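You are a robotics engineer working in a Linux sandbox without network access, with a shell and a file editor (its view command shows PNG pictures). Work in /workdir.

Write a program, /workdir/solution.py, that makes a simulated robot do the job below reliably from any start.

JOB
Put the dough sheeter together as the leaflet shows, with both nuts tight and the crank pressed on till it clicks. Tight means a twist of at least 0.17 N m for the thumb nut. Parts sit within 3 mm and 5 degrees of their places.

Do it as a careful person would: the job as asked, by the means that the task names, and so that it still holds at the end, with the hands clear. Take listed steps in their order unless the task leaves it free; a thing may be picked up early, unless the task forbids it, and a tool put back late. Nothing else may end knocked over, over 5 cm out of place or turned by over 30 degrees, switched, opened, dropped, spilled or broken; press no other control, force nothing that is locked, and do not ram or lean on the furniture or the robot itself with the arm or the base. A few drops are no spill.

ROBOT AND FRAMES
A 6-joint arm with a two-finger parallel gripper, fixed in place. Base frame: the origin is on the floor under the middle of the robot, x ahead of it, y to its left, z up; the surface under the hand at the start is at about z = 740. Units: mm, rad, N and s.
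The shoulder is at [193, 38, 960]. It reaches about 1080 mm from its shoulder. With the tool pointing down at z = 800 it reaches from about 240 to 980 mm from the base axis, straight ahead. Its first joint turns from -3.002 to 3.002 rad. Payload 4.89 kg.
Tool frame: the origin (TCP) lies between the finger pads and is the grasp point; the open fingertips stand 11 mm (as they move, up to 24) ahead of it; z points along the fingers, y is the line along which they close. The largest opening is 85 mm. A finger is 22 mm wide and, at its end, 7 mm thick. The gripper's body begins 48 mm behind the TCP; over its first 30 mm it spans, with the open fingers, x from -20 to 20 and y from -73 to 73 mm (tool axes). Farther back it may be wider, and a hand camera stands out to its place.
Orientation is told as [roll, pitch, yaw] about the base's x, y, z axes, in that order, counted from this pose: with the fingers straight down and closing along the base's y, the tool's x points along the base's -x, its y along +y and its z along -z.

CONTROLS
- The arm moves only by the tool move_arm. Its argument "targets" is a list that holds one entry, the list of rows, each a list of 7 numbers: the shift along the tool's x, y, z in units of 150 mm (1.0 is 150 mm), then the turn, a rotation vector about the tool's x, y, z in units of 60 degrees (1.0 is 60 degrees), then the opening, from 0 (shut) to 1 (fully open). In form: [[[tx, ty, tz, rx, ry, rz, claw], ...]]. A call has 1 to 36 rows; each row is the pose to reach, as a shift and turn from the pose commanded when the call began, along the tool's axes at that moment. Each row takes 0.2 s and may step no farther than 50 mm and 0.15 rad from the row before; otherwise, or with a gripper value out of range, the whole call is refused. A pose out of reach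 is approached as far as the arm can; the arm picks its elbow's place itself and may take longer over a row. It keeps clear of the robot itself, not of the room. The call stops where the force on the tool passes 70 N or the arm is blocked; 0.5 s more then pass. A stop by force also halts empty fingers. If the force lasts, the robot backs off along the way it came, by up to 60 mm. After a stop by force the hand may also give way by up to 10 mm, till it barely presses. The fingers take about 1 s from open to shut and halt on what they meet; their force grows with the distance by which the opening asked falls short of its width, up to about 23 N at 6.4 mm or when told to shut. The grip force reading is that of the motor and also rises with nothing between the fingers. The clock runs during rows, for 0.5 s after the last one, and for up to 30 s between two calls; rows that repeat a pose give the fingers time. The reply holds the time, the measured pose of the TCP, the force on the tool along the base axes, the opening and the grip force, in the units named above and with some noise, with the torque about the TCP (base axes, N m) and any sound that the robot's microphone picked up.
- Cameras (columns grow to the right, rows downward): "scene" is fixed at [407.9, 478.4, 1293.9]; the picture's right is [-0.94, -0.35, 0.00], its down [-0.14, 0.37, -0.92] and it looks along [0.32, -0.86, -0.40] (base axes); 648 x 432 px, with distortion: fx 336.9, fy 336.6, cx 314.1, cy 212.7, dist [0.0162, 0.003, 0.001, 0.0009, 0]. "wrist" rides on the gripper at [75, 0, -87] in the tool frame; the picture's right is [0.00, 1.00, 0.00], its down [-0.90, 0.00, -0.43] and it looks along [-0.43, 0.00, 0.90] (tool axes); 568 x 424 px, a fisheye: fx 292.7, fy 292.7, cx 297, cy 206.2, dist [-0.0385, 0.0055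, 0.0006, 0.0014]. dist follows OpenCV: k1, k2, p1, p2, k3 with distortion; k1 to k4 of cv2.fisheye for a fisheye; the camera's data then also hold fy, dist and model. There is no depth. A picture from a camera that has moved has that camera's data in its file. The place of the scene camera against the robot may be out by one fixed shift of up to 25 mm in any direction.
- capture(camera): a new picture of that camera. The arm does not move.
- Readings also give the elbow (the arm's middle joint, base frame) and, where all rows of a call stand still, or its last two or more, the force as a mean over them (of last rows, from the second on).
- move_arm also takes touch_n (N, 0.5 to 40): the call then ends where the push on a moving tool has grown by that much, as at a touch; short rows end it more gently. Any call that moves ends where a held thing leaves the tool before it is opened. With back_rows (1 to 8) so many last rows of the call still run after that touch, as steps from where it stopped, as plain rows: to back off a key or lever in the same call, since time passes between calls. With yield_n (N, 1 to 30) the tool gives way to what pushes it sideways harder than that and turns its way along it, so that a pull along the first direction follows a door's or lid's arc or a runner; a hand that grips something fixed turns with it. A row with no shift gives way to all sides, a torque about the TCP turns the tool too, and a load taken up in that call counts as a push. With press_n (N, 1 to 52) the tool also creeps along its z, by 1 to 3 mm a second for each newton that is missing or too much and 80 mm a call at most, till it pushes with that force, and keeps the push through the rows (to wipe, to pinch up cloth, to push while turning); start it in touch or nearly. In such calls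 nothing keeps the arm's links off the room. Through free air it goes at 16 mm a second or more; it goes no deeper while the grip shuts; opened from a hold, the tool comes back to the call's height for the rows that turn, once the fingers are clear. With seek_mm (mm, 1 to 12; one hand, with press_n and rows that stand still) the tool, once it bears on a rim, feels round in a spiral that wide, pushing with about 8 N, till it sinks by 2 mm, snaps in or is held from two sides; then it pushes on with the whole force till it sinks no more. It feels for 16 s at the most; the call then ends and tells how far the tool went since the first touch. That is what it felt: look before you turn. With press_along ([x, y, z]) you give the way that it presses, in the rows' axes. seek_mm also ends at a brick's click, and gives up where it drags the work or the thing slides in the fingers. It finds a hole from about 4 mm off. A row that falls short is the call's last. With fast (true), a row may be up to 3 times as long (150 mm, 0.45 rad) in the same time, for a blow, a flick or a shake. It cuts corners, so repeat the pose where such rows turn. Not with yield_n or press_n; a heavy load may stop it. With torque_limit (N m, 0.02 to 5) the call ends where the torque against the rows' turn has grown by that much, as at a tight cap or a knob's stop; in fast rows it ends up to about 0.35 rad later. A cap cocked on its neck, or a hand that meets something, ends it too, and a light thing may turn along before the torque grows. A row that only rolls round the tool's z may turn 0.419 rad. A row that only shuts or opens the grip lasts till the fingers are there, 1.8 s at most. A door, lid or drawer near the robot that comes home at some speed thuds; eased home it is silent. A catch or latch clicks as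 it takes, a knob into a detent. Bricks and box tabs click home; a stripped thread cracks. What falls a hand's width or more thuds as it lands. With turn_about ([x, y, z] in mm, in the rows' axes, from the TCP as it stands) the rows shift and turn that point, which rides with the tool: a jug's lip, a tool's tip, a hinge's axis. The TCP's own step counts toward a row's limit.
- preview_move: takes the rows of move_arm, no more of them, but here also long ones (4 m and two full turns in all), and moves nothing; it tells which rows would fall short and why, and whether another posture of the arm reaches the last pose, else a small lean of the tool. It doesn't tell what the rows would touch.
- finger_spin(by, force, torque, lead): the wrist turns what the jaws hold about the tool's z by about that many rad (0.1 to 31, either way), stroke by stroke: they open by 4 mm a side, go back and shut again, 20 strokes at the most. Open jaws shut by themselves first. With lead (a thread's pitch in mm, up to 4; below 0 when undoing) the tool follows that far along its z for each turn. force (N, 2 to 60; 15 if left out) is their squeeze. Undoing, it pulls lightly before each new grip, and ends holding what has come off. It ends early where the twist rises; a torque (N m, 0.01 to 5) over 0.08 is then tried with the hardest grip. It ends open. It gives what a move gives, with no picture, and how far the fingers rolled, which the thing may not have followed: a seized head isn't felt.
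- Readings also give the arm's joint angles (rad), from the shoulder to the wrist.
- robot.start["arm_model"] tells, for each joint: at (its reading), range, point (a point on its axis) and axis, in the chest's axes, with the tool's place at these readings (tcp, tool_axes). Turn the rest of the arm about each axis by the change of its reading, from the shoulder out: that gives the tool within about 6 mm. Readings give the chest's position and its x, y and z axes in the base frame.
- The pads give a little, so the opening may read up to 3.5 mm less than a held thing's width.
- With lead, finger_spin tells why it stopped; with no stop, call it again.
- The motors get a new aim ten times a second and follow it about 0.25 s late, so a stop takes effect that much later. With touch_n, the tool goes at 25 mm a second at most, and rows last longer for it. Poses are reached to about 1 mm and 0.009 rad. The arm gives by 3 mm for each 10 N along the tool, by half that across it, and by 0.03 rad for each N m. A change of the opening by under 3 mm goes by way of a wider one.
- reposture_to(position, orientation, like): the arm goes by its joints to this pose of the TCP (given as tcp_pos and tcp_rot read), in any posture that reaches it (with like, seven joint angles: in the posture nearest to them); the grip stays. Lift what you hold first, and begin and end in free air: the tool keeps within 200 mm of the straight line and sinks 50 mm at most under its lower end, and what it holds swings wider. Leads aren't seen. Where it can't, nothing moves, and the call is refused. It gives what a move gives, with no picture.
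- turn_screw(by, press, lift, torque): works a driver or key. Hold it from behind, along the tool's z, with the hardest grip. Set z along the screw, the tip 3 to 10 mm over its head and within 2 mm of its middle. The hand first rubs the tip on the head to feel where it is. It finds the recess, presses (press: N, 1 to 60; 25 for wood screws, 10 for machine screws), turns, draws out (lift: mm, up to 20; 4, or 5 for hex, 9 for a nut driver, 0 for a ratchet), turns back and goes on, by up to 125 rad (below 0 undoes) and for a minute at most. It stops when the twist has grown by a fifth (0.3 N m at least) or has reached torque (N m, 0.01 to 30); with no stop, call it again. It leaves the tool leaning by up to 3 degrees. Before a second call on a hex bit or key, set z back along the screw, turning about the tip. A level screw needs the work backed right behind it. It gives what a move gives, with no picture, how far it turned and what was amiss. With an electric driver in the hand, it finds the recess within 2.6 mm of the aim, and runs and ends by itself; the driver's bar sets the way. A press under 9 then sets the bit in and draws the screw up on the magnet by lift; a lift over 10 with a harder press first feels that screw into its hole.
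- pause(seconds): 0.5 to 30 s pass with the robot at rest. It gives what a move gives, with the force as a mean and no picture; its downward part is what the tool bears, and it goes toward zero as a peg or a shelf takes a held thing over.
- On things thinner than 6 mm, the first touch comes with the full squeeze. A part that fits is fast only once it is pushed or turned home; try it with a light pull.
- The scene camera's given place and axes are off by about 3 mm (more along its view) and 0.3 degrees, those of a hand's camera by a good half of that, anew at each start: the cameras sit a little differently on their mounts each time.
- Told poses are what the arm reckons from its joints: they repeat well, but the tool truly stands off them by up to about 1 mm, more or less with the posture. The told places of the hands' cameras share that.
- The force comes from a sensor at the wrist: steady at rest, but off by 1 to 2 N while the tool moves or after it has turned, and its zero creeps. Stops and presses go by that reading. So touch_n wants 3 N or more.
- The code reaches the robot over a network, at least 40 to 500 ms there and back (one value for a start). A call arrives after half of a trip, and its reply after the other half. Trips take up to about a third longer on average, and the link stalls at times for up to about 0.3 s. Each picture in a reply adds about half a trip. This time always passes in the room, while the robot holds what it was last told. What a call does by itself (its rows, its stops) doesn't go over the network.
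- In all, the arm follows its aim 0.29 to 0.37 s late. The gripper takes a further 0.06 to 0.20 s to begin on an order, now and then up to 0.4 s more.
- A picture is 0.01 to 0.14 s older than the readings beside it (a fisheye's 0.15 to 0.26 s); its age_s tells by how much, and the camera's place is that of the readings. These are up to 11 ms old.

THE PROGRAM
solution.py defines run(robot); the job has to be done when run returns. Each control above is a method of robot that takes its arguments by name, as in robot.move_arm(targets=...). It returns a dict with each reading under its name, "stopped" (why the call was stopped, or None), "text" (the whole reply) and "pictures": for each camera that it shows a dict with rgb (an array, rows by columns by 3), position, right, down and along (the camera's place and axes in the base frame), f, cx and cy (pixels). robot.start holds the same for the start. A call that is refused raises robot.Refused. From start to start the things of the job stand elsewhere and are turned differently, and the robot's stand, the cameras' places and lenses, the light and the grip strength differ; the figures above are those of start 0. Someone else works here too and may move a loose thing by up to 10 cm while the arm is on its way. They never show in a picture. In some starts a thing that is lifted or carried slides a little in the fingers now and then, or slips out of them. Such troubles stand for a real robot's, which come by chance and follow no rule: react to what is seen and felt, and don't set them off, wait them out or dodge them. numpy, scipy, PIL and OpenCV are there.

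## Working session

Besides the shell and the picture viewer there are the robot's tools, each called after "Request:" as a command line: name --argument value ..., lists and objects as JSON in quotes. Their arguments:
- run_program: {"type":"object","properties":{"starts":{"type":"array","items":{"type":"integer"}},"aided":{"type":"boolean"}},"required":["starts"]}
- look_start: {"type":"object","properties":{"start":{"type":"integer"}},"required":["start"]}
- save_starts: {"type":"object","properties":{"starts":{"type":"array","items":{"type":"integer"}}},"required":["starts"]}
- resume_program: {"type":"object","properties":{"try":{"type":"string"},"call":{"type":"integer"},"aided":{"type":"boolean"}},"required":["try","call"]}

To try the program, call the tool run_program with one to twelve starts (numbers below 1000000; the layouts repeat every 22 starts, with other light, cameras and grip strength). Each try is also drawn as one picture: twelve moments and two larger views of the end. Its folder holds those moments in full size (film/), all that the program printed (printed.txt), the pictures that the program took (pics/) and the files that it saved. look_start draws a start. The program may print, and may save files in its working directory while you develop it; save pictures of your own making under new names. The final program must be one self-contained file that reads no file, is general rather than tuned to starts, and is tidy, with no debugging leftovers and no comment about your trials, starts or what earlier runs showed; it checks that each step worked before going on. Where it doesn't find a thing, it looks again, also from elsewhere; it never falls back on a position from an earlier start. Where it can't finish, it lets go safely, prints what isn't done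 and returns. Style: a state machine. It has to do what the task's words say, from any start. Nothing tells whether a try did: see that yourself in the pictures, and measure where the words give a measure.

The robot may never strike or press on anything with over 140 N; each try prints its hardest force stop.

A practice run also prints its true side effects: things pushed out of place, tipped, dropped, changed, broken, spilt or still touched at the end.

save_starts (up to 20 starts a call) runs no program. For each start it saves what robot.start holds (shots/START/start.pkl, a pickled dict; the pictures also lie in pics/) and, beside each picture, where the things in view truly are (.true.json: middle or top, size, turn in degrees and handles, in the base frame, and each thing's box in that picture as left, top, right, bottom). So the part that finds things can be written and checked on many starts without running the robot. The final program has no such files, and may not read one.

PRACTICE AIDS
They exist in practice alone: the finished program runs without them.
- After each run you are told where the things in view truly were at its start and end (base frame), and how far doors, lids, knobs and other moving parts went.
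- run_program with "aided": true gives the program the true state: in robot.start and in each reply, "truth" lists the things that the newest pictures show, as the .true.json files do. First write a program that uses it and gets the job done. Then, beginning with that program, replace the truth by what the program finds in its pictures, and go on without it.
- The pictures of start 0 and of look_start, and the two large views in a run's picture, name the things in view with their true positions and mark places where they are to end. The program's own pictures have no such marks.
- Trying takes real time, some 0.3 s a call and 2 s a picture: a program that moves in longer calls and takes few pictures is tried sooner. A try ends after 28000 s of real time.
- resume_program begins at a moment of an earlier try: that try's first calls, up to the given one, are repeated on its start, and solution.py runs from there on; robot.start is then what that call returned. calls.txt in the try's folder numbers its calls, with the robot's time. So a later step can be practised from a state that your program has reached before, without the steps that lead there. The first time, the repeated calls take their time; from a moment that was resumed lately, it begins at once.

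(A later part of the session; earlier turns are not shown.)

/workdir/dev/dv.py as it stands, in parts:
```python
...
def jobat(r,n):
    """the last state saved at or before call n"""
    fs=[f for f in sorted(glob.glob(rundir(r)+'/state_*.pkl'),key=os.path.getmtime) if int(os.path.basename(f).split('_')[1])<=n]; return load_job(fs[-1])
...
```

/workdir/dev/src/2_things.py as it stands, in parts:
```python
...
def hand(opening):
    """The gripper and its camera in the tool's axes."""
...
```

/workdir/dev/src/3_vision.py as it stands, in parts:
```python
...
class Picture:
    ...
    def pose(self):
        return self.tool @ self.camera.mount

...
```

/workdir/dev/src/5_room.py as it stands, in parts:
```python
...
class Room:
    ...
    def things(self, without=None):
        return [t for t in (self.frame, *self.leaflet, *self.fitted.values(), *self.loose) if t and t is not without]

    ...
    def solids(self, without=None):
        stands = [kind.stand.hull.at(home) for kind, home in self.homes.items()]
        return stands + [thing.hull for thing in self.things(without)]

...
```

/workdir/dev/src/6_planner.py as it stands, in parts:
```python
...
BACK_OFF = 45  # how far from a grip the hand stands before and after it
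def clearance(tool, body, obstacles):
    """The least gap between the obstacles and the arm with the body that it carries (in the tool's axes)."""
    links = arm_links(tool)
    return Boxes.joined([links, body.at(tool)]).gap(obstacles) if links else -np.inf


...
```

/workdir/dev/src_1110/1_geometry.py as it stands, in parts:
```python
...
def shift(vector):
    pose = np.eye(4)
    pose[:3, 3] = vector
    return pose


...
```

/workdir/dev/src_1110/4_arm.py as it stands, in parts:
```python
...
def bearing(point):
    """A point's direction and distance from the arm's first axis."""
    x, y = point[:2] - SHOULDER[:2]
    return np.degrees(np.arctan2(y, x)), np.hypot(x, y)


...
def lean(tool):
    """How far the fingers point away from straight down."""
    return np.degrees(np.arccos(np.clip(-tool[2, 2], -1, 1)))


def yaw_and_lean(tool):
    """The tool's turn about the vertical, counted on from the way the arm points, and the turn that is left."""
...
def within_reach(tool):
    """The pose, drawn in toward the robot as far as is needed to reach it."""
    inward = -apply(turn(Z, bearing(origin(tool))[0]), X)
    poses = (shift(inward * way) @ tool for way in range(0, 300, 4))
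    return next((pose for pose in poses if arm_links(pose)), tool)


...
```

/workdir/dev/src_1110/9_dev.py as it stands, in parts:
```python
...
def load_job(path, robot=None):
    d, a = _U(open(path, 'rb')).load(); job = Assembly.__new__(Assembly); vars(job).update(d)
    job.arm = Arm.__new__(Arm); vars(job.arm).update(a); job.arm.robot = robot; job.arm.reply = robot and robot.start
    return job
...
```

View /workdir/v/m.png

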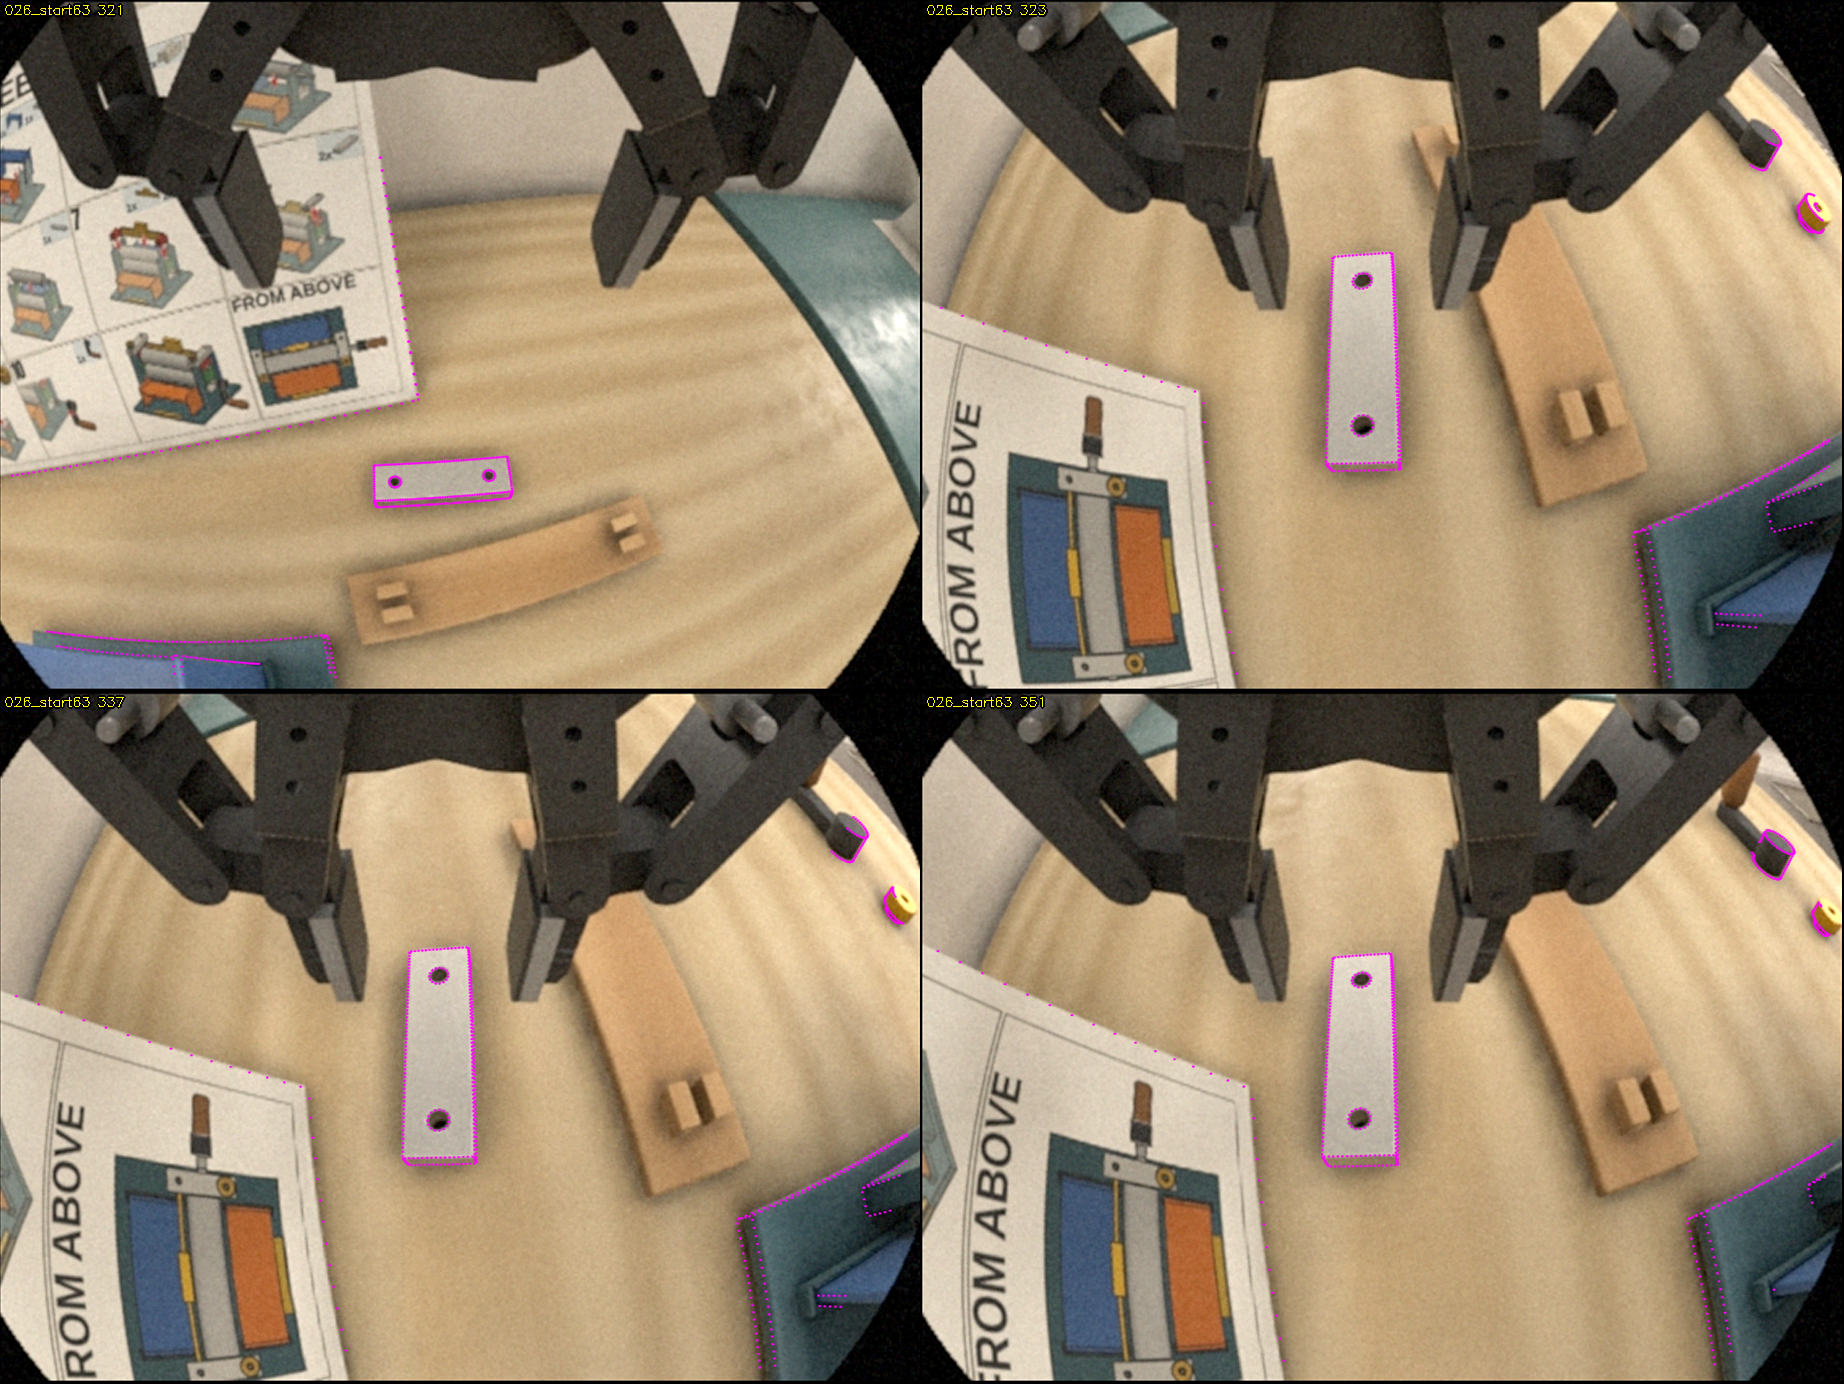

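```bash
cd /workdir/dev; export OMP_NUM_THREADS=1; cat dv.py | head -60; cat > t37.py <<'E'
from dv import *
j=jobat('026_start63',321); 
import glob
j=load_job(glob.glob('../runs/026_start63/state_321_prepare.pkl')[0])
t=j.part; room=j.room; k=t.kind
print(t.middle, bearing(t.middle))
names=[kk.name+' stand' for kk in room.homes]+[x.kind.name for x in room.things(t)]
for g in k.grips:
    for w in k.alike:
        tool=t.pose@w@g.tool
        if lean(tool)<50:
            out=[]
            for n,s in zip(names,room.solids(t)):
                c=min(clearance(tool@shift(-b*Z),hand(g.width+5),s) for b in (0,22,45))
                c2=clearance(within_reach(shift(90 * Z) @ tool @ shift(-BACK_OFF * Z)),hand(g.width+5),s)
                if min(c,c2)<1.2: out.append((n,round(c,1),round(c2,1)))
            print(g.width,g.cost,'lean %.0f'%lean(tool),'yaw %.0f'%yaw_and_lean(tool)[0], out[:3])
E
python t37.py | sort | uniq | head -50
```

```text
"""offline helpers: loads the sources into this module"""
import glob,pickle,json,time,sys,os
exec(compile(''.join(open(f).read() for f in sorted(glob.glob('/workdir/dev/src/[1-9]*.py'))),'core','exec'))
np.set_printoptions(suppress=True,precision=2,linewidth=170)
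def toolpose(d):
    T=shift(d['tcp_pos']); T[:3,:3]=Rotation.from_euler('xyz',d['tcp_rot']).as_matrix()@np.diag([-1.,1,-1]); return T
def startpic(s):
    d=pickle.load(open(f'/workdir/shots/{s}/start.pkl','rb')); T=toolpose(d); cam=Camera(d['pictures']['wrist'],T)
    return Picture(d['pictures']['wrist'],T,85,cam)
def snaps(pat,cam):
    out=[]
    for f in sorted(glob.glob('/workdir/runs/'+pat)):
        d=pickle.load(open(f,'rb')); p=Picture(d,toolpose(d),d['last']['gripper_width'],cam); p.name=f.split('/')[-1]; out.append(p)
    return out
KINDS={s.kind.name:s.kind for s in STEPS}
def truth(s):
    T={}
    for c in ['scene','wrist']:
        for t in json.load(open(f'/workdir/shots/{s%22}/pics/000_{c}.true.json'))['things']: T[tuple(t['centre'])]=t
    out=[]
    for c,t in T.items():
        k=KINDS[t['name']]; yaw=t['yaw']-{'plain roller':90,'drive roller':100.2}.get(k.name,0)
        out.append(Thing(k,shift(c)@turn(Z,yaw)@shift(-k.shape.middle)))
    return out
def yawof(T): return np.degrees(np.arctan2(T[1,0],T[0,0]))
def overlay(p,things,centre=None,half=100,sc=3,others=(),label='',free=False):
    c=p.project(things[0].middle) if centre is None else np.array(centre)
    o=np.round(c)-[half,half*.75]
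    im=np.clip(p.data['rgb']*p.camera.gains*(1-.35*(1-p.free[...,None])*[0,1,0] if free else 1),0,255)[:,:,::-1].astype(np.uint8)
    im=cv2.warpAffine(im,np.array([[sc,0,-o[0]*sc],[0,sc,-o[1]*sc]],float),(int(2*half*sc),int(1.5*half*sc)),flags=cv2.INTER_CUBIC)
    im=(255*(im/255.)**.8).astype(np.uint8)
    for t in things:
        for u in (p.outline(t.kind.shape,t.pose,[x for x in [*things,*others] if x is not t])[1]-o)*sc: cv2.circle(im,(int(u[0]*16),int(u[1]*16)),10,(255,0,255),-1,cv2.LINE_AA,4)
    im=im[::-1,::-1].copy(); cv2.putText(im,label,(4,14),0,.45,(0,0,0),3); cv2.putText(im,label,(4,14),0,.45,(0,255,255),1); return im
def grid(ims,cols,out='/workdir/v/m.png'):
    h=max(i.shape[0] for i in ims);w=max(i.shape[1] for i in ims); ims=[cv2.copyMakeBorder(i,0,h-i.shape[0]+2,0,w-i.shape[1]+2,0) for i in ims]
    while len(ims)%cols: ims.append(ims[0]*0)
    cv2.imwrite(out,np.vstack([np.hstack(ims[i:i+cols]) for i in range(0,len(ims),cols)]))
def loadroom(f):
    d=pickle.load(open(f,'rb')); r=Room(); r.height=d['h']; r.corners=d['c']; r.frame=Thing(FRAME,d['f']); r.leaflet=[Thing(LEAFLET,d['l'])]; r.loose=[Thing(KINDS[n],p,.6) for n,p in d['loose']]
    for t in r.leaflet+r.loose: r.note_stand(t)
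    return r
def rundir(r): return glob.glob(f'/workdir/runs/{r}*')[0] if not os.path.isdir(f'/workdir/runs/{r}') else f'/workdir/runs/{r}'
def jobat(r,n):
    """the last state saved at or before call n"""
    fs=[f for f in sorted(glob.glob(rundir(r)+'/state_*.pkl'),key=os.path.getmtime) if int(os.path.basename(f).split('_')[1])<=n]; return load_job(fs[-1])
def pic(r,n,cam):
    d=pickle.load(open(glob.glob(rundir(r)+'/pic_%03d_*.pkl'%n)[0],'rb')); p=Picture(d,d['tool'],d['width'],cam); p.n=n; return p
def picnums(r,tag='*'): return sorted(int(os.path.basename(f).split('_')[1]) for f in glob.glob(rundir(r)+f'/pic_*_{tag}.pkl'))
def edge_report(shape,obs,reach=4,least=15):
    """obs: (pose, picture, others); prints how far each straight edge is off"""
    G={}
    for pose,p,others in obs:
        pts,px,nm=p.outline(shape,pose,others)
        if not len(pts): continue
        off,st=p.nearest_edges(px,nm,reach); sl=p.slopes(pts,nm)@pose[:3,:3]; loc=apply(inverse(pose),pts)
        for l,o,s,g in zip(loc,off,st,sl):
            k=norm(shape.fixed_edges[:,:3]-l,axis=1)
            if k.min()>.01 or s<6: continue
            d=abs(shape.fixed_edges[k.argmin(),3:])
24 0 lean 0 yaw -143 [('leaflet stand', -inf, 25.0), ('drive roller stand', -inf, 25.0), ('plain roller stand', -inf, 25.0)]
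24 0 lean 0 yaw 37 [('leaflet stand', -inf, 25.0), ('drive roller stand', -inf, 25.0), ('plain roller stand', -inf, 25.0)]
24 0 lean 15 yaw -143 [('leaflet stand', -inf, 25.0), ('drive roller stand', -inf, 25.0), ('plain roller stand', -inf, 25.0)]
24 0 lean 15 yaw 37 [('leaflet stand', -inf, 25.0), ('drive roller stand', -inf, 25.0), ('plain roller stand', -inf, 25.0)]
24 0 lean 30 yaw -143 [('leaflet stand', -inf, 25.0), ('drive roller stand', -inf, 25.0), ('plain roller stand', -inf, 25.0)]
24 0 lean 30 yaw 37 [('leaflet stand', -inf, 25.0), ('drive roller stand', -inf, 25.0), ('plain roller stand', -inf, 25.0)]
24 0 lean 45 yaw -143 [('leaflet stand', -inf, 25.0), ('drive roller stand', -inf, 25.0), ('plain roller stand', -inf, 25.0)]
24 0 lean 45 yaw 37 [('leaflet stand', -inf, 25.0), ('drive roller stand', -inf, 25.0), ('plain roller stand', -inf, 25.0)]
24 1 lean 0 yaw -143 [('leaflet stand', -inf, 25.0), ('drive roller stand', -inf, 25.0), ('plain roller stand', -inf, 25.0)]
24 1 lean 0 yaw 37 [('leaflet stand', -inf, 25.0), ('drive roller stand', -inf, 25.0), ('plain roller stand', -inf, 25.0)]
24 1 lean 15 yaw -143 [('leaflet stand', -inf, 25.0), ('drive roller stand', -inf, 25.0), ('plain roller stand', -inf, 25.0)]
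24 1 lean 15 yaw 37 [('leaflet stand', -inf, 25.0), ('drive roller stand', -inf, 25.0), ('plain roller stand', -inf, 25.0)]
24 1 lean 30 yaw -143 [('leaflet stand', -inf, 25.0), ('drive roller stand', -inf, 25.0), ('plain roller stand', -inf, 25.0)]
24 1 lean 30 yaw 37 [('leaflet stand', -inf, 25.0), ('drive roller stand', -inf, 25.0), ('plain roller stand', -inf, 25.0)]
24 1 lean 45 yaw -143 [('leaflet stand', -inf, 25.0), ('drive roller stand', -inf, 25.0), ('plain roller stand', -inf, 25.0)]
24 1 lean 45 yaw 37 [('leaflet stand', -inf, 25.0), ('drive roller stand', -inf, 25.0), ('plain roller stand', -inf, 25.0)]
[ 554.08 -788.35  745.77] (np.float64(-57.92361002643865), np.float64(930.3758592634307))
```

```bash
cd /workdir/runs; grep -n -B32 -A30 "TROUBLE" 026_start62/log.txt | grep -v "likeness \(best_fit\|rated\)" | cut -c1-220
```

```text
725-PREPARE [right gap block] call 165 cpu 75
726-REACH [right gap block] call 165 cpu 76
727-    #166 t519 move_a9  p[-462.2   54.9   93.6] F[ 0.1 -0.2 -1. ] M[ 0.01  0.03 -0.03] w40.3 g0  
732-      fit reach (-0.10 -0.57  0.00 | 0.00  0.00 -0.05) 
733-      likeness reach gap block 0.72
734-    #168 t523 move_a12 {'touch_n': 6} p[-462.7   56.    48.7] F[-0.2 -0.6  0.1] M[ 0.09 -0.02  0.  ] w40.3 g0  
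735-GRASP [right gap block] call 168 cpu 76
736-    #169 t525 move_a3  p[-462.5   56.1   47.9] F[-0.1 -0.7 -0.1] M[ 0.07 -0.03 -0.01] w23.9 g45  
737-    #170 t527 move_a5  p[-462.4   56.    68.2] F[ 0.5 -0.4 -1.2] M[ 0.04  0.07 -0.02] w23.9 g45  
738-CARRY [right gap block] call 170 cpu 76
739-    #171 t534 move_a27  p[ 98.9  -1.1 215.1] F[ 0.7 -0.   0. ] M[0.04 0.09 0.03] w23.9 g44  
740-ALIGN [right gap block] call 171 cpu 76
741-      fit look_at_hand  ( 0.04 -0.20  0.05 | 0.01 -0.02  0.00)
742-      fit look_at_hand  ( 0.02  0.53  1.05 |-0.43 -0.06  0.00)
743-      fit look_at_hand  ( 0.02  0.53  1.05 |-0.43 -0.06  0.00)
744-      fit look_at_hand  ( 0.02 -0.09 -1.91 | 3.09 -0.06 -0.00)
745-      fit look_at_hand  ( 0.03 -0.12  1.03 |-3.94 -0.06  0.01)
746-      likeness look_at_hand gap block 0.61
747-      likeness look_at_hand gap block 0.62
748-      likeness look_at_hand gap block 0.62
749-      likeness look_at_hand gap block 0.62
750-      likeness look_at_hand gap block 0.62
751-      fit align frame (-0.09  0.14  0.01 | 0.00 -0.00 -0.01)
752-INSERT [right gap block] call 172 cpu 76
753-    #173 t536 move_a2  p[ 99.1  -1.3 202.1] F[ 0.8 -0.6  0.6] M[0.11 0.09 0.03] w23.9 g45  
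754-    #174 t539 move_a26 {'touch_n': 5} p[ 99.3   0.1 193.5] F[-1.   0.7 -0.8] M[-0.09 -0.13 -0.02] w23.9 g44 row 9: touch 
755-    #175 t556 move_a3 {'press_n': 9, 'press_along': [-0.0, -0.0, 1.0], 'seek_mm': 3} p[ 98.5   0.2 148.3] F[ 0.1  1.3 -0. ] M[-0.03 -0.14 -0.04] w23.9 g44 row 3: it sank and bears again, or is held from two sides the
756-    #176 t569 move_a3 {'press_n': 9, 'press_along': [0.01, 0.0, 1.0], 'seek_mm': 3} p[ 99.7   0.3 147.9] F[ 0.6  2.3 -0. ] M[-0.15  0.04  0.01] w23.9 g44 row 3: it sank and bears again, or is held from two sides the 
757:TROUBLE it didn't go down to its seat
758-RECOVER [right gap block] call 176 cpu 76
759-    #177 t573 move_a15  p[ 99.5  -0.1 215. ] F[-0.4  0.1 -0.7] M[-0.01 -0.05 -0.01] w23.9 g44  
760-ALIGN [right gap block] call 177 cpu 76
761-      fit look_at_hand  (-0.03 -0.01  0.04 |-0.00 -0.00  0.01)
762-      fit look_at_hand  ( 0.04  0.54  1.00 |-0.48 -0.02 -0.00)
763-      fit look_at_hand  ( 0.04  0.54  1.00 |-0.48 -0.02 -0.00)
764-      fit look_at_hand  ( 0.04 -0.07 -1.95 | 3.04 -0.03 -0.00)
765-      fit look_at_hand  ( 0.04 -0.19 -0.48 |-4.02 -0.03  0.00)
766-      likeness look_at_hand gap block 0.60
767-      likeness look_at_hand gap block 0.62
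768-      likeness look_at_hand gap block 0.62
769-      likeness look_at_hand gap block 0.62
770-      likeness look_at_hand gap block 0.62
771-      fit align frame ( 0.01 -0.31  0.01 |-0.00  0.00  0.01)
772-INSERT [right gap block] call 178 cpu 76
773-    #179 t576 move_a2  p[ 98.7  -0.9 203.4] F[-0.8  0.3 -0.5] M[-0.04 -0.1  -0.01] w23.9 g45  
774-    #180 t581 move_a26 {'touch_n': 5} p[ 99.4   0.4 149.3] F[ 0.4  0.8 -1.3] M[ 0.01  0.06 -0.  ] w23.9 g45 row 20: touch 
775-    #181 t587 move_a3 {'press_n': 9, 'press_along': [0.0, -0.0, 1.0], 'seek_mm': 3} p[ 99.7   0.7 130. ] F[0.4 0.3 0.1] M[ 0.05  0.05 -0.01] w23.9 g45 row 3: it sank and bears again, or is held from two sides the too
776-RELEASE [right gap block] call 181 cpu 76
777-    #182 t589 move_a3  p[ 99.6   0.8 130.1] F[ 0.4 -0.2 -0.3] M[ 0.04  0.05 -0.01] w33.7 g0  
778-    #183 t592 move_a6  p[ 99.8   1.  175. ] F[ 0.4 -0.2 -0.8] M[ 0.02  0.04 -0.01] w33.7 g0  
779-VERIFY [right gap block] call 183 cpu 76
780-      guides right gap block ('( 0.23  0.11  0.53 |-0.02  0.16 -0.13)', '0.62')
781-    #185 t597 move_a15  p[137.9 -26.9 274.7] F[-0.4  0.2 -1.2] M[-0.05  0.08 -0.07] w33.7 g0  
782-      guides right gap block ('( 0.21  0.04  0.75 | 0.05  0.15 -0.10)', '0.68')
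783-CHOOSE [right gap block] call 186 cpu 78
784-LOCATE [plain roller] call 186 cpu 78
785-    #187 t604 move_a18  p[-334.5  -43.3  238.1] F[ 0.5  0.4 -0.5] M[-0.06  0.08 -0.02] w84.8 g0  
```

```bash
cd /workdir/runs; awk '/^CARRY \[drive/,/^CHOOSE \[left gap/' 026_start62/log.txt | grep -v "likeness" | cut -c1-200; for s in 026_start*; do echo $s $(grep "guides drive" $s/log.txt | tail -1) $(grep "guides plain" $s/log.txt | tail -1); done; grep -c seek_mm 026_start*/log.txt
```

```text
CARRY [drive roller] call 139 cpu 72
    #140 t439 move_a21  p[  0.2 -11.4 183.4] F[ 0.  -0.3 -3.3] M[-0.03 -0.03  0.02] w39.6 g44  
ALIGN [drive roller] call 140 cpu 72
      fit look_at_hand  (-0.05 -0.13  0.02 | 0.00 -0.01 -0.00)
      fit look_at_hand  (-0.08  0.02  0.47 | 0.00  0.22  0.00)
      fit look_at_hand  ( 0.08  0.00  1.35 | 0.00  1.91  0.02)
      fit look_at_hand  (-0.08  0.02  0.47 | 0.00  0.22  0.00)
      fit look_at_hand  (-0.10  0.02  0.84 |-0.00 -0.80  0.00)
      fit align frame (-0.03 -0.35  0.00 |-0.00  0.00  0.02)
INSERT [drive roller] call 141 cpu 72
    #142 t442 move_a2  p[  0.4 -11.1 171.7] F[-0.6 -0.8 -3.6] M[ 0.05 -0.09 -0.03] w39.6 g43  
    #143 t447 move_a24 {'touch_n': 5} p[  0.1 -11.1 112.1] F[ 0.5  0.5 -4.6] M[-0.01  0.05  0.01] w40.0 g43 row 22: touch 
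    #144 t451 move_a3 {'press_n': 9, 'press_along': [0.0, 0.57, 0.82], 'seek_mm': 3} p[  0.2  -9.5 104.9] F[ 1.1  0.7 -1.6] M[-0.04  0.09  0.06] w40.0 g44 row 3: it sank and bears again, or is held fr
    #145 t458 move_a3 {'press_n': 9, 'press_along': [0.05, 0.58, 0.81], 'seek_mm': 3} p[ 1.9 -7.1 95.5] F[-1.3 -0.5 -2.7] M[ 0.11 -0.04 -0.06] w40.0 g43 row 3: it sank and bears again, or is held from
RELEASE [drive roller] call 145 cpu 72
    #146 t460 move_a3  p[ 2.  -5.7 97.1] F[-0.4  3.   1.8] M[ 0.06 -0.   -0.08] w44.5 g0  
    #147 t462 move_a6  p[  0.1 -32.7 132. ] F[ 0.3  0.7 -0.4] M[-0.04  0.04 -0.01] w45.2 g0  
VERIFY [drive roller] call 147 cpu 72
      guides drive roller ('(-0.01  0.42  0.51 |-0.01 -0.02 -0.02)', '0.61')
CHOOSE [drive roller] call 148 cpu 73
LOCATE [left gap block] call 148 cpu 73
    #149 t469 move_a21  p[  10.  -127.5  224.6] F[1.3 1.6 2.3] M[-0.13  0.16  0.11] w85.1 g0  
PREPARE [left gap block] call 150 cpu 73
REACH [left gap block] call 150 cpu 74
    #151 t475 move_a10  p[   4.8 -150.5   93.1] F[1.5 1.5 2. ] M[-0.13  0.19  0.07] w40.3 g0  
      fit reach (-0.01 -0.69  0.00 | 0.00  0.00 -0.39) 
    #153 t479 move_a12 {'touch_n': 6} p[   4.5 -149.7   48.9] F[ 0.3 -1.1 -0.7] M[ 0.17  0.04 -0.01] w40.3 g0  
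GRASP [left gap block] call 153 cpu 74
    #154 t482 move_a3  p[   4.6 -150.    48.1] F[-0.3 -0.3 -0.4] M[ 0.05 -0.05 -0.01] w23.9 g45  
    #155 t484 move_a5  p[   5.  -150.1   68.7] F[ 0.3 -0.4 -1.1] M[ 0.06  0.04 -0.03] w23.9 g44  
CARRY [left gap block] call 155 cpu 74
    #156 t488 move_a16  p[-98.7  -0.6 214.5] F[ 0.3 -0.1  0.1] M[0.03 0.03 0.01] w23.9 g44  
ALIGN [left gap block] call 156 cpu 74
      fit look_at_hand  (-0.02 -0.93  0.06 | 0.01 -0.02 -0.00)
      fit look_at_hand  (-0.00  0.46  1.14 |-0.39 -0.05  0.00)
      fit look_at_hand  (-0.00  0.46  1.14 |-0.39 -0.05  0.00)
      fit look_at_hand  (-0.00 -0.28 -0.42 | 3.11 -0.04 -0.00)
      fit look_at_hand  (-0.00 -0.26 -0.31 |-3.91 -0.04  0.01)
      fit align frame (-0.01  0.17 -0.00 |-0.00  0.00  0.00)
INSERT [left gap block] call 157 cpu 74
    #158 t490 move_a2  p[-99.7  -1.1 202.5] F[ 0.2 -0.6  0.2] M[0.11 0.02 0.02] w23.9 g45  
    #159 t495 move_a26 {'touch_n': 5} p[-99.7  -0.4 169. ] F[ 0.4  1.2 -1.3] M[ 0.02  0.04 -0.01] w23.9 g44 row 15: touch 
    #160 t504 move_a3 {'press_n': 9, 'press_along': [0.0, 0.0, 1.0], 'seek_mm': 3} p[-99.2   0.8 129.9] F[ 1.1 -0.1 -0.1] M[-0.02  0.12 -0.03] w23.9 g45 row 3: it sank and bears again, or is held from
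RELEASE [left gap block] call 160 cpu 74
    #161 t506 move_a3  p[-99.2   0.8 129.9] F[ 0.8  0.4 -0.4] M[-0.04  0.11 -0.01] w33.7 g0  
    #162 t508 move_a6  p[-99.4   1.4 174.5] F[-0.3  0.1 -1.1] M[-0.03 -0.03 -0.01] w33.7 g0  
VERIFY [left gap block] call 162 cpu 74
      guides left gap block ('( 0.31  0.38  1.24 |-0.04  0.08  0.20)', '0.54')
CHOOSE [left gap block] call 163 cpu 75
026_start56 guides drive roller ('( 0.22 -0.27 0.10 | 0.00 0.20 0.07)', '0.72') guides plain roller ('(-0.00 -0.16 1.55 |-0.02 -0.08 -0.09)', '0.70')
026_start57 guides drive roller ('( 0.29 0.14 0.03 |-0.00 -0.04 -0.23)', '0.72') guides plain roller ('( 0.22 0.30 -0.07 | 0.00 -0.10 -0.03)', '0.60')
026_start58 guides drive roller ('(-0.10 0.04 0.46 |-0.00 0.02 0.09)', '0.72') guides plain roller ('(-0.28 0.39 0.11 |-0.00 0.10 0.21)', '0.63')
026_start59 guides drive roller ('( 0.07 0.33 0.35 |-0.00 -0.06 -0.14)', '0.60') guides plain roller ('( 0.25 -0.33 1.48 |-0.03 -0.11 -0.06)', '0.80')
026_start60 guides drive roller ('(-0.11 0.14 0.16 |-0.00 -0.04 -0.00)', '0.71') guides plain roller ('( 0.01 0.08 1.92 | 0.01 0.49 -0.02)', '0.62')
026_start61 guides drive roller ('(-0.10 -0.57 -0.37 |-0.00 0.04 -0.02)', '0.70') guides plain roller ('( 0.17 -0.17 1.51 |-0.02 -0.16 -0.04)', '0.82')
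026_start62 guides drive roller ('(-0.01 0.42 0.51 |-0.01 -0.02 -0.02)', '0.61') guides plain roller ('( 0.13 -0.10 1.61 |-0.01 -0.15 0.03)', '0.74')
026_start63 guides drive roller ('( 0.28 0.22 0.26 |-0.00 -0.10 -0.13)', '0.71') guides plain roller ('(-0.15 -0.26 1.71 |-0.02 -0.20 -0.14)', '0.75')
026_start64 guides drive roller ('(-0.08 0.34 1.00 |-0.01 0.03 -0.02)', '0.70') guides plain roller ('( 0.15 -0.19 1.83 |-0.02 -0.07 -0.00)', '0.63')
026_start56/log.txt:2
026_start57/log.txt:4
026_start58/log.txt:0
026_start59/log.txt:1
026_start60/log.txt:0
026_start61/log.txt:3
026_start62/log.txt:7
026_start63/log.txt:3
026_start64/log.txt:3
```

```bash
cd /workdir/runs; for s in 026_start* 021_start* 019_start*; do awk -v s=$s '/^(INSERT|SCREW|PRESS_ON)/{st=$0; sub(/ call.*/,"",st)} /seek_mm/{print st, s}' $s/log.txt; done | sort | uniq -c | awk '{k=$2" "$3" "$4" "($5~/start/?"":$5); n[k]++; m[k]=m[k]" "$NF"x"$1} END{for(k in n) print n[k],k,m[k]}' | sed 's/_start/:/g' | sort -rn
```

```text
3 INSERT [left gap block]  021:46x8 026:61x1 026:62x1
3 INSERT [flour pan]   021:44x1 026:56x1 026:57x1
3 INSERT [drive roller]   021:46x1 026:62x2 026:64x1
2 SCREW [right thumb nut]  026:57x1 026:63x1
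2 SCREW [left thumb nut]  019:45x1 026:64x1
2 INSERT [take-off table]   026:61x1 026:63x1
2 INSERT [finger guard]   021:47x4 026:61x1
2 INSERT [feed table]   019:54x1 026:63x1
1 PRESS_ON [crank] 026:64   026:64x1
1 PRESS_ON [crank] 026:62   026:62x1
1 PRESS_ON [crank] 026:59   026:59x1
1 PRESS_ON [crank] 019:55   019:55x1
1 INSERT [right top block]  026:57x1
1 INSERT [right gap block]  026:62x3
1 INSERT [left top block]  026:57x1
1 INSERT [left cap bar]  026:56x1
```

```bash
cd /workdir/runs; for s in 026_start*; do echo $s; awk '/^(INSERT|SCREW|PRESS_ON)/{st=$0} /seek_mm/{print "  " st; print prev; print $0} {prev=$0}' $s/log.txt | sed "s/'press_along': [^]]*], //; s/the tool went/ /" | cut -c1-175; done
```

```text
026_start56
  INSERT [flour pan] call 41 cpu 42
    #43 t121 move_a9 {'touch_n': 5} p[14.4  0.2 50.5] F[ 0.6  0.1 -0.8] M[-0.02 -0.01 -0.  ] w38.0 g45 row 7: touch 
    #44 t128 move_a3 {'press_n': 9, 'seek_mm': 3} p[16.  -0.3 46.3] F[-0.6  0.4 -0. ] M[0.04 0.1  0.01] w38.0 g45 row 3: it sank and bears again, or is held from two sides   s
  INSERT [left cap bar] call 228 cpu 74
    #230 t584 move_a15 {'touch_n': 5} p[-99.1   0.8 188.2] F[-0.3  0.1 -1.1] M[-0.01 -0.06 -0.03] w23.9 g44 row 10: touch 
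    #231 t602 move_a3 {'press_n': 9, 'seek_mm': 3} p[-99.3   0.3 174.2] F[ 4.9 -2.4  6.8] M[-0.04 -0.06  0.08] w23.9 g45    since the first touch: [0.1, 0.6, -0.1]
026_start57
  INSERT [flour pan] call 46 cpu 44
    #48 t134 move_a9 {'touch_n': 5} p[14.9  0.4 51.1] F[0.2 0.1 0.6] M[-0.01  0.03  0.02] w38.0 g32 row 7: touch 
    #49 t151 move_a3 {'press_n': 9, 'seek_mm': 3} p[15.2  1.  49.5] F[ -1.2 -13.2  11. ] M[-0.24 -0.01 -0.47] w38.0 g32    since the first touch: [0.5, -0.4, 0.0]
  INSERT [left top block] call 192 cpu 67
    #194 t500 move_a11 {'touch_n': 5} p[-98.8   0.2 179.7] F[-0.   0.7  0. ] M[-0.06 -0.   -0.01] w24.1 g33 row 9: touch 
    #195 t519 move_a3 {'press_n': 9, 'seek_mm': 3} p[-99.9   0.4 168.5] F[5.4 7.5 2.1] M[ 0.34 -0.18  0.08] w24.1 g33    since the first touch: [0.1, 0.1, 0.0]
  INSERT [right top block] call 221 cpu 77
    #223 t586 move_a11 {'touch_n': 5} p[ 99.1   0.2 179. ] F[-0.4 -0.1  0.4] M[ 0.03 -0.07 -0.02] w24.1 g32 row 10: touch 
    #224 t591 move_a3 {'press_n': 9, 'seek_mm': 3} p[ 99.9   0.2 168.5] F[-0.4 -0.1  0.4] M[ 0.04 -0.06  0.  ] w24.1 g33 row 3: it sank and bears again, or is held from two si
  SCREW [right thumb nut] call 284 cpu 86
    #286 t873 move_a16 {'touch_n': 3} p[ 99.1 -27.9 197.2] F[-0.3 -0.4 -0.4] M[-0.02 -0.01  0.03] w22.0 g32 row 10: touch 
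    #287 t879 move_a3 {'press_n': 8, 'seek_mm': 3} p[ 99.1 -28.2 197. ] F[0.1 1.2 0.4] M[-0.01  0.01 -0.01] w22.0 g33 row 3: it sank and bears again, or is held from two sides
026_start58
026_start59
  PRESS_ON [crank] call 343 cpu 107
    #345 t1238 move_a32 {'touch_n': 5} p[173.7   0.5  94.8] F[ 0.3 -0.  -2.5] M[-0.01 -0.08  0.  ] w25.8 g40 row 13: touch 
    #346 t1242 move_a8 {'press_n': 10, 'seek_mm': 3} p[156.1   0.2  93.6] F[ 0.6 -0.3 -1.4] M[ 0.02 -0.01 -0.02] w25.8 g39 row 8: it sank and bears again, or is held from two 
026_start60
026_start61
  INSERT [take-off table] call 57 cpu 51
    #59 t172 move_a12 {'touch_n': 5} p[  1.1 -55.7  73.3] F[ 1.6 -0.2 -0.6] M[ 0.07 -0.06 -0.01] w57.8 g38 row 11: touch 
    #60 t189 move_a3 {'press_n': 9, 'seek_mm': 3} p[  0.8 -55.9  71.9] F[ 6.3 -3.7 -0.8] M[-0.04 -0.03  0.61] w57.8 g38    since the first touch: [-0.8, -0.2, -0.4]
  INSERT [left gap block] call 146 cpu 74
    #148 t419 move_a26 {'touch_n': 5} p[-99.3   0.8 194.1] F[-0.4  0.1 -0.3] M[-0.04 -0.04 -0.  ] w23.9 g38 row 9: touch 
    #149 t429 move_a3 {'press_n': 9, 'seek_mm': 3} p[-99.1   2.1 131.2] F[-0.9 -1.5  1.3] M[-0.06 -0.11  0.01] w23.9 g38 row 3: it sank and bears again, or is held from two si
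  INSERT [finger guard] call 190 cpu 79
    #192 t529 move_a18 {'touch_n': 5} p[ -2.9  28.2 216.7] F[-0.8  0.6  0.1] M[-0.03  0.   -0.01] w12.2 g38 row 9: touch 
    #193 t533 move_a3 {'press_n': 9, 'seek_mm': 3} p[ -3.6  27.6 187.2] F[-0.2  0.4  0.2] M[-0.02  0.01 -0.01] w12.2 g38 row 3: it sank and bears again, or is held from two si
026_start62
  INSERT [drive roller] call 141 cpu 72
    #143 t447 move_a24 {'touch_n': 5} p[  0.1 -11.1 112.1] F[ 0.5  0.5 -4.6] M[-0.01  0.05  0.01] w40.0 g43 row 22: touch 
    #144 t451 move_a3 {'press_n': 9, 'seek_mm': 3} p[  0.2  -9.5 104.9] F[ 1.1  0.7 -1.6] M[-0.04  0.09  0.06] w40.0 g44 row 3: it sank and bears again, or is held from two si
  INSERT [drive roller] call 141 cpu 72
    #144 t451 move_a3 {'press_n': 9, 'seek_mm': 3} p[  0.2  -9.5 104.9] F[ 1.1  0.7 -1.6] M[-0.04  0.09  0.06] w40.0 g44 row 3: it sank and bears again, or is held from two si
    #145 t458 move_a3 {'press_n': 9, 'seek_mm': 3} p[ 1.9 -7.1 95.5] F[-1.3 -0.5 -2.7] M[ 0.11 -0.04 -0.06] w40.0 g43 row 3: it sank and bears again, or is held from two sides
  INSERT [left gap block] call 157 cpu 74
    #159 t495 move_a26 {'touch_n': 5} p[-99.7  -0.4 169. ] F[ 0.4  1.2 -1.3] M[ 0.02  0.04 -0.01] w23.9 g44 row 15: touch 
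    #160 t504 move_a3 {'press_n': 9, 'seek_mm': 3} p[-99.2   0.8 129.9] F[ 1.1 -0.1 -0.1] M[-0.02  0.12 -0.03] w23.9 g45 row 3: it sank and bears again, or is held from two si
  INSERT [right gap block] call 172 cpu 76
    #174 t539 move_a26 {'touch_n': 5} p[ 99.3   0.1 193.5] F[-1.   0.7 -0.8] M[-0.09 -0.13 -0.02] w23.9 g44 row 9: touch 
    #175 t556 move_a3 {'press_n': 9, 'seek_mm': 3} p[ 98.5   0.2 148.3] F[ 0.1  1.3 -0. ] M[-0.03 -0.14 -0.04] w23.9 g44 row 3: it sank and bears again, or is held from two si
  INSERT [right gap block] call 172 cpu 76
    #175 t556 move_a3 {'press_n': 9, 'seek_mm': 3} p[ 98.5   0.2 148.3] F[ 0.1  1.3 -0. ] M[-0.03 -0.14 -0.04] w23.9 g44 row 3: it sank and bears again, or is held from two si
    #176 t569 move_a3 {'press_n': 9, 'seek_mm': 3} p[ 99.7   0.3 147.9] F[ 0.6  2.3 -0. ] M[-0.15  0.04  0.01] w23.9 g44 row 3: it sank and bears again, or is held from two si
  INSERT [right gap block] call 178 cpu 76
    #180 t581 move_a26 {'touch_n': 5} p[ 99.4   0.4 149.3] F[ 0.4  0.8 -1.3] M[ 0.01  0.06 -0.  ] w23.9 g45 row 20: touch 
    #181 t587 move_a3 {'press_n': 9, 'seek_mm': 3} p[ 99.7   0.7 130. ] F[0.4 0.3 0.1] M[ 0.05  0.05 -0.01] w23.9 g45 row 3: it sank and bears again, or is held from two sides
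  PRESS_ON [crank] call 343 cpu 102
    #345 t1336 move_a32 {'touch_n': 5} p[172.9   0.6  94.6] F[ 0.8 -0.8 -2.4] M[ 0.04  0.08 -0.04] w25.9 g44 row 13: touch 
    #346 t1340 move_a8 {'press_n': 10, 'seek_mm': 3} p[155.5   0.1  93.4] F[ 1.5  0.4 -1.2] M[0.02 0.02 0.02] w25.9 g45 row 8: it sank and bears again, or is held from two sid
026_start63
  INSERT [take-off table] call 64 cpu 48
    #66 t193 move_a12 {'touch_n': 5} p[  0.8 -55.3  77.6] F[-0.  -0.1 -0.7] M[-0.12  0.01 -0.02] w57.7 g24 row 8: touch 
    #67 t196 move_a3 {'press_n': 9, 'seek_mm': 3} p[  1.1 -55.7  69.4] F[ 0.6 -0.1 -0.2] M[-0.03  0.13 -0.02] w57.7 g24 row 3: it sank and bears again, or is held from two sid
  INSERT [feed table] call 141 cpu 84
    #143 t436 move_a12 {'touch_n': 5} p[ -1.1  55.8 113.4] F[ 0.3 -0.6 -1.4] M[ 0.08 -0.05 -0.01] w57.7 g24 row 8: touch 
    #144 t454 move_a3 {'press_n': 9, 'seek_mm': 3} p[  1.6  53.7 104.1] F[-11.5   9.3   5.8] M[ 0.47  0.04 -0.21] w57.7 g23    since the first touch: [-2.5, -0.1, -0.6]
  SCREW [right thumb nut] call 401 cpu 129
    #403 t1290 move_a15 {'touch_n': 3} p[ 98.9 -28.3 195.7] F[ 0.4 -0.6 -1.4] M[-0.16 -0.06 -0.02] w22.0 g24 row 9: touch 
    #404 t1297 move_a3 {'press_n': 8, 'seek_mm': 3} p[ 99.8 -29.2 193.4] F[-0.8  1.   0.6] M[-0.03  0.    0.01] w22.0 g24 row 3: it sank and bears again, or is held from two s
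026_start64
  INSERT [drive roller] call 126 cpu 66
    #128 t340 move_a24 {'touch_n': 5} p[  0.  -10.8 109.1] F[ 0.1 -0.  -4.1] M[0.01 0.02 0.01] w40.0 g29 row 22: touch 
    #129 t352 move_a3 {'press_n': 9, 'seek_mm': 3} p[-0.8 -8.7 96.5] F[-0.4  0.7 -2. ] M[-0.07 -0.01 -0.05] w40.0 g29 row 3: it sank and bears again, or is held from two sides
  SCREW [left thumb nut] call 298 cpu 100
    #300 t769 move_a16 {'touch_n': 3} p[-99.3 -26.9 195.4] F[ 0.4 -0.4 -0.6] M[ 0.01 -0.01 -0.02] w22.6 g30 row 9: touch 
    #301 t775 move_a3 {'press_n': 8, 'seek_mm': 3} p[-98.4 -27.6 194.2] F[ 0.1  0.7 -0. ] M[ 0.01  0.03 -0.01] w21.8 g28 row 3: it sank and bears again, or is held from two si
  PRESS_ON [crank] call 363 cpu 115
    #365 t1226 move_a32 {'touch_n': 5} p[173.2  -0.3  94.6] F[ 0.6  0.4 -2.1] M[-0.01 -0.13  0.05] w25.9 g29 row 14: touch 
    #366 t1230 move_a8 {'press_n': 10, 'seek_mm': 3} p[155.9   0.2  93.1] F[ 0.8 -0.3 -0.6] M[-0.01 -0.05  0.  ] w25.9 g29 row 8: it sank and bears again, or is held from two 
```

```bash
cd /workdir/runs; awk '/^GRASP \[flour/,/^LOCATE \[take/' 026_start57/log.txt | grep -v "likeness" | cut -c1-200; for s in 026_start*; do echo $s $(grep "guides flour" $s/log.txt | tail -1) $(awk '/^RELEASE \[flour/{getline; print}' $s/log.txt| cut -c1-60) $(awk '/^GRASP \[flour/{getline; print}' $s/log.txt| cut -c1-60); done
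```

```text
GRASP [flour pan] call 41 cpu 44
    #42 t119 move_a3  p[-67.  171.9  32. ] F[0.7 0.1 0.8] M[-0.01  0.08  0.  ] w38.0 g32  
    #43 t120 move_a5  p[-66.5 172.4  51.8] F[ 0.6  0.1 -0.1] M[-0.04  0.06 -0.01] w38.0 g32  
CARRY [flour pan] call 43 cpu 44
    #44 t128 move_a31  p[ 12.1   6.2 222.8] F[-0.   3.3 -0.3] M[-0.59 -0.11 -0.17] w38.0 g32  
    #45 t130 move_a9  p[14.2  0.5 69.1] F[ 0.1  3.3 -0.4] M[-0.59 -0.1  -0.16] w38.0 g32  
ALIGN [flour pan] call 45 cpu 44
      fit look_at_hand  ( 0.73 -0.05 -0.02 |-0.00 -0.01  0.00)
      fit look_at_hand  (-0.28 -0.27 -1.91 |-0.01 -2.50  0.07)
      fit look_at_hand  (-0.07  0.11  0.21 | 0.01  0.56  0.05)
      fit look_at_hand  (-0.45  0.09 -1.96 | 0.01  1.59  0.00)
      fit look_at_hand  ( 0.17  0.12 -0.24 | 0.01  0.09 -0.05)
      fit align frame (-0.16  0.20  0.01 | 0.00  0.00 -0.00)
INSERT [flour pan] call 46 cpu 44
    #47 t132 move_a2  p[14.8  0.3 58.8] F[ 0.8  2.8 -1. ] M[-0.53 -0.01 -0.14] w38.0 g32  
    #48 t134 move_a9 {'touch_n': 5} p[14.9  0.4 51.1] F[0.2 0.1 0.6] M[-0.01  0.03  0.02] w38.0 g32 row 7: touch 
    #49 t151 move_a3 {'press_n': 9, 'press_along': [-0.04, -0.0, 1.0], 'seek_mm': 3} p[15.2  1.  49.5] F[ -1.2 -13.2  11. ] M[-0.24 -0.01 -0.47] w38.0 g32  the tool went since the first touch: [0.5, -
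RELEASE [flour pan] call 49 cpu 44
    #50 t154 move_a3  p[15.3  0.8 49.6] F[-0.3  0.6  0. ] M[-0.06 -0.03 -0.02] w46.8 g0  
    #51 t155 move_a6  p[17.6  3.8 89.7] F[-0.3  0.3  0.1] M[-0.01 -0.04 -0.03] w46.8 g0  
VERIFY [flour pan] call 51 cpu 44
      guides flour pan ('( 0.15  0.30  0.03 |-0.07  0.02 -0.03)', '0.61')
CHOOSE [flour pan] call 52 cpu 44
LOCATE [take-off table] call 52 cpu 44
026_start56 guides flour pan ('( 0.38 -0.16 0.56 | 0.00 -0.05 -0.49)', '0.60') #45 t130 move_a3 p[16. -0.4 46.3] F[-0.1 -0.2 -0.1] M[ #38 t110 move_a3 p[240.2 37.1 32.8] F[-0. -0.4 0.4]
026_start57 guides flour pan ('( 0.15 0.30 0.03 |-0.07 0.02 -0.03)', '0.61') #50 t154 move_a3 p[15.3 0.8 49.6] F[-0.3 0.6 0. ] M[ #42 t119 move_a3 p[-67. 171.9 32. ] F[0.7 0.1 0.8] M[
026_start58 guides flour pan ('(-0.41 0.36 0.49 |-0.13 -0.01 0.02)', '0.71') #49 t147 move_a3 p[-14.4 0.5 46.9] F[-0. 0.1 -0.4] #42 t128 move_a3 p[305. 29.7 32.7] F[0.4 0.1 0.3] M[
026_start59 guides flour pan ('( 0.39 -0.01 0.30 | 0.00 0.13 0.21)', '0.67') #45 t139 move_a3 p[14.3 -0.2 43.6] F[-0.1 1. -0. ] M[ #38 t120 move_a3 p[244.9 42. 31.9] F[-0.2 0.4 0.5]
026_start60 guides flour pan ('( 0.29 -0.03 0.38 | 0.01 -0.11 -0.12)', '0.62') #45 t157 move_a3 p[-9.5 -0.5 45.4] F[-0.1 -0. 0.6] M[ #38 t136 move_a3 p[298. 205.3 31.7] F[ 0.1 -0.1 0.3]
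026_start61 guides flour pan ('( 0.38 -0.07 0.40 | 0.01 0.10 -0.07)', '0.64') #45 t137 move_a3 p[14.6 0.2 46.5] F[-0.1 -0.4 0.6] M[ #38 t119 move_a3 p[ 82.5 192.8 32.7] F[0.2 0.8 0.6] M[
026_start62 guides flour pan ('( 0.22 -0.24 0.71 | 0.04 0.10 0.02)', '0.65') #44 t142 move_a3 p[14.5 -0.1 46.2] F[-0.2 0.2 0.1] M[ #38 t126 move_a3 p[235.7 -26.4 32.3] F[ 0.1 -0.2 -0.3]
026_start63 guides flour pan ('( 0.12 0.21 0.51 |-0.04 0.16 -0.11)', '0.68') #48 t144 move_a3 p[14.1 0.3 46.3] F[-0.2 0.1 -0.3] M[ #42 t130 move_a3 p[229.2 11.6 32.3] F[0.1 0.3 0.1] M[
026_start64 guides flour pan ('( 0.07 0.15 0.82 |-0.05 0.15 -0.11)', '0.64') #56 t155 move_a3 p[14.7 0.4 46.5] F[0.3 0. 0.1] M[ 0. #50 t141 move_a3 p[241.6 54.3 32.7] F[-0.2 0.2 0.4]
```

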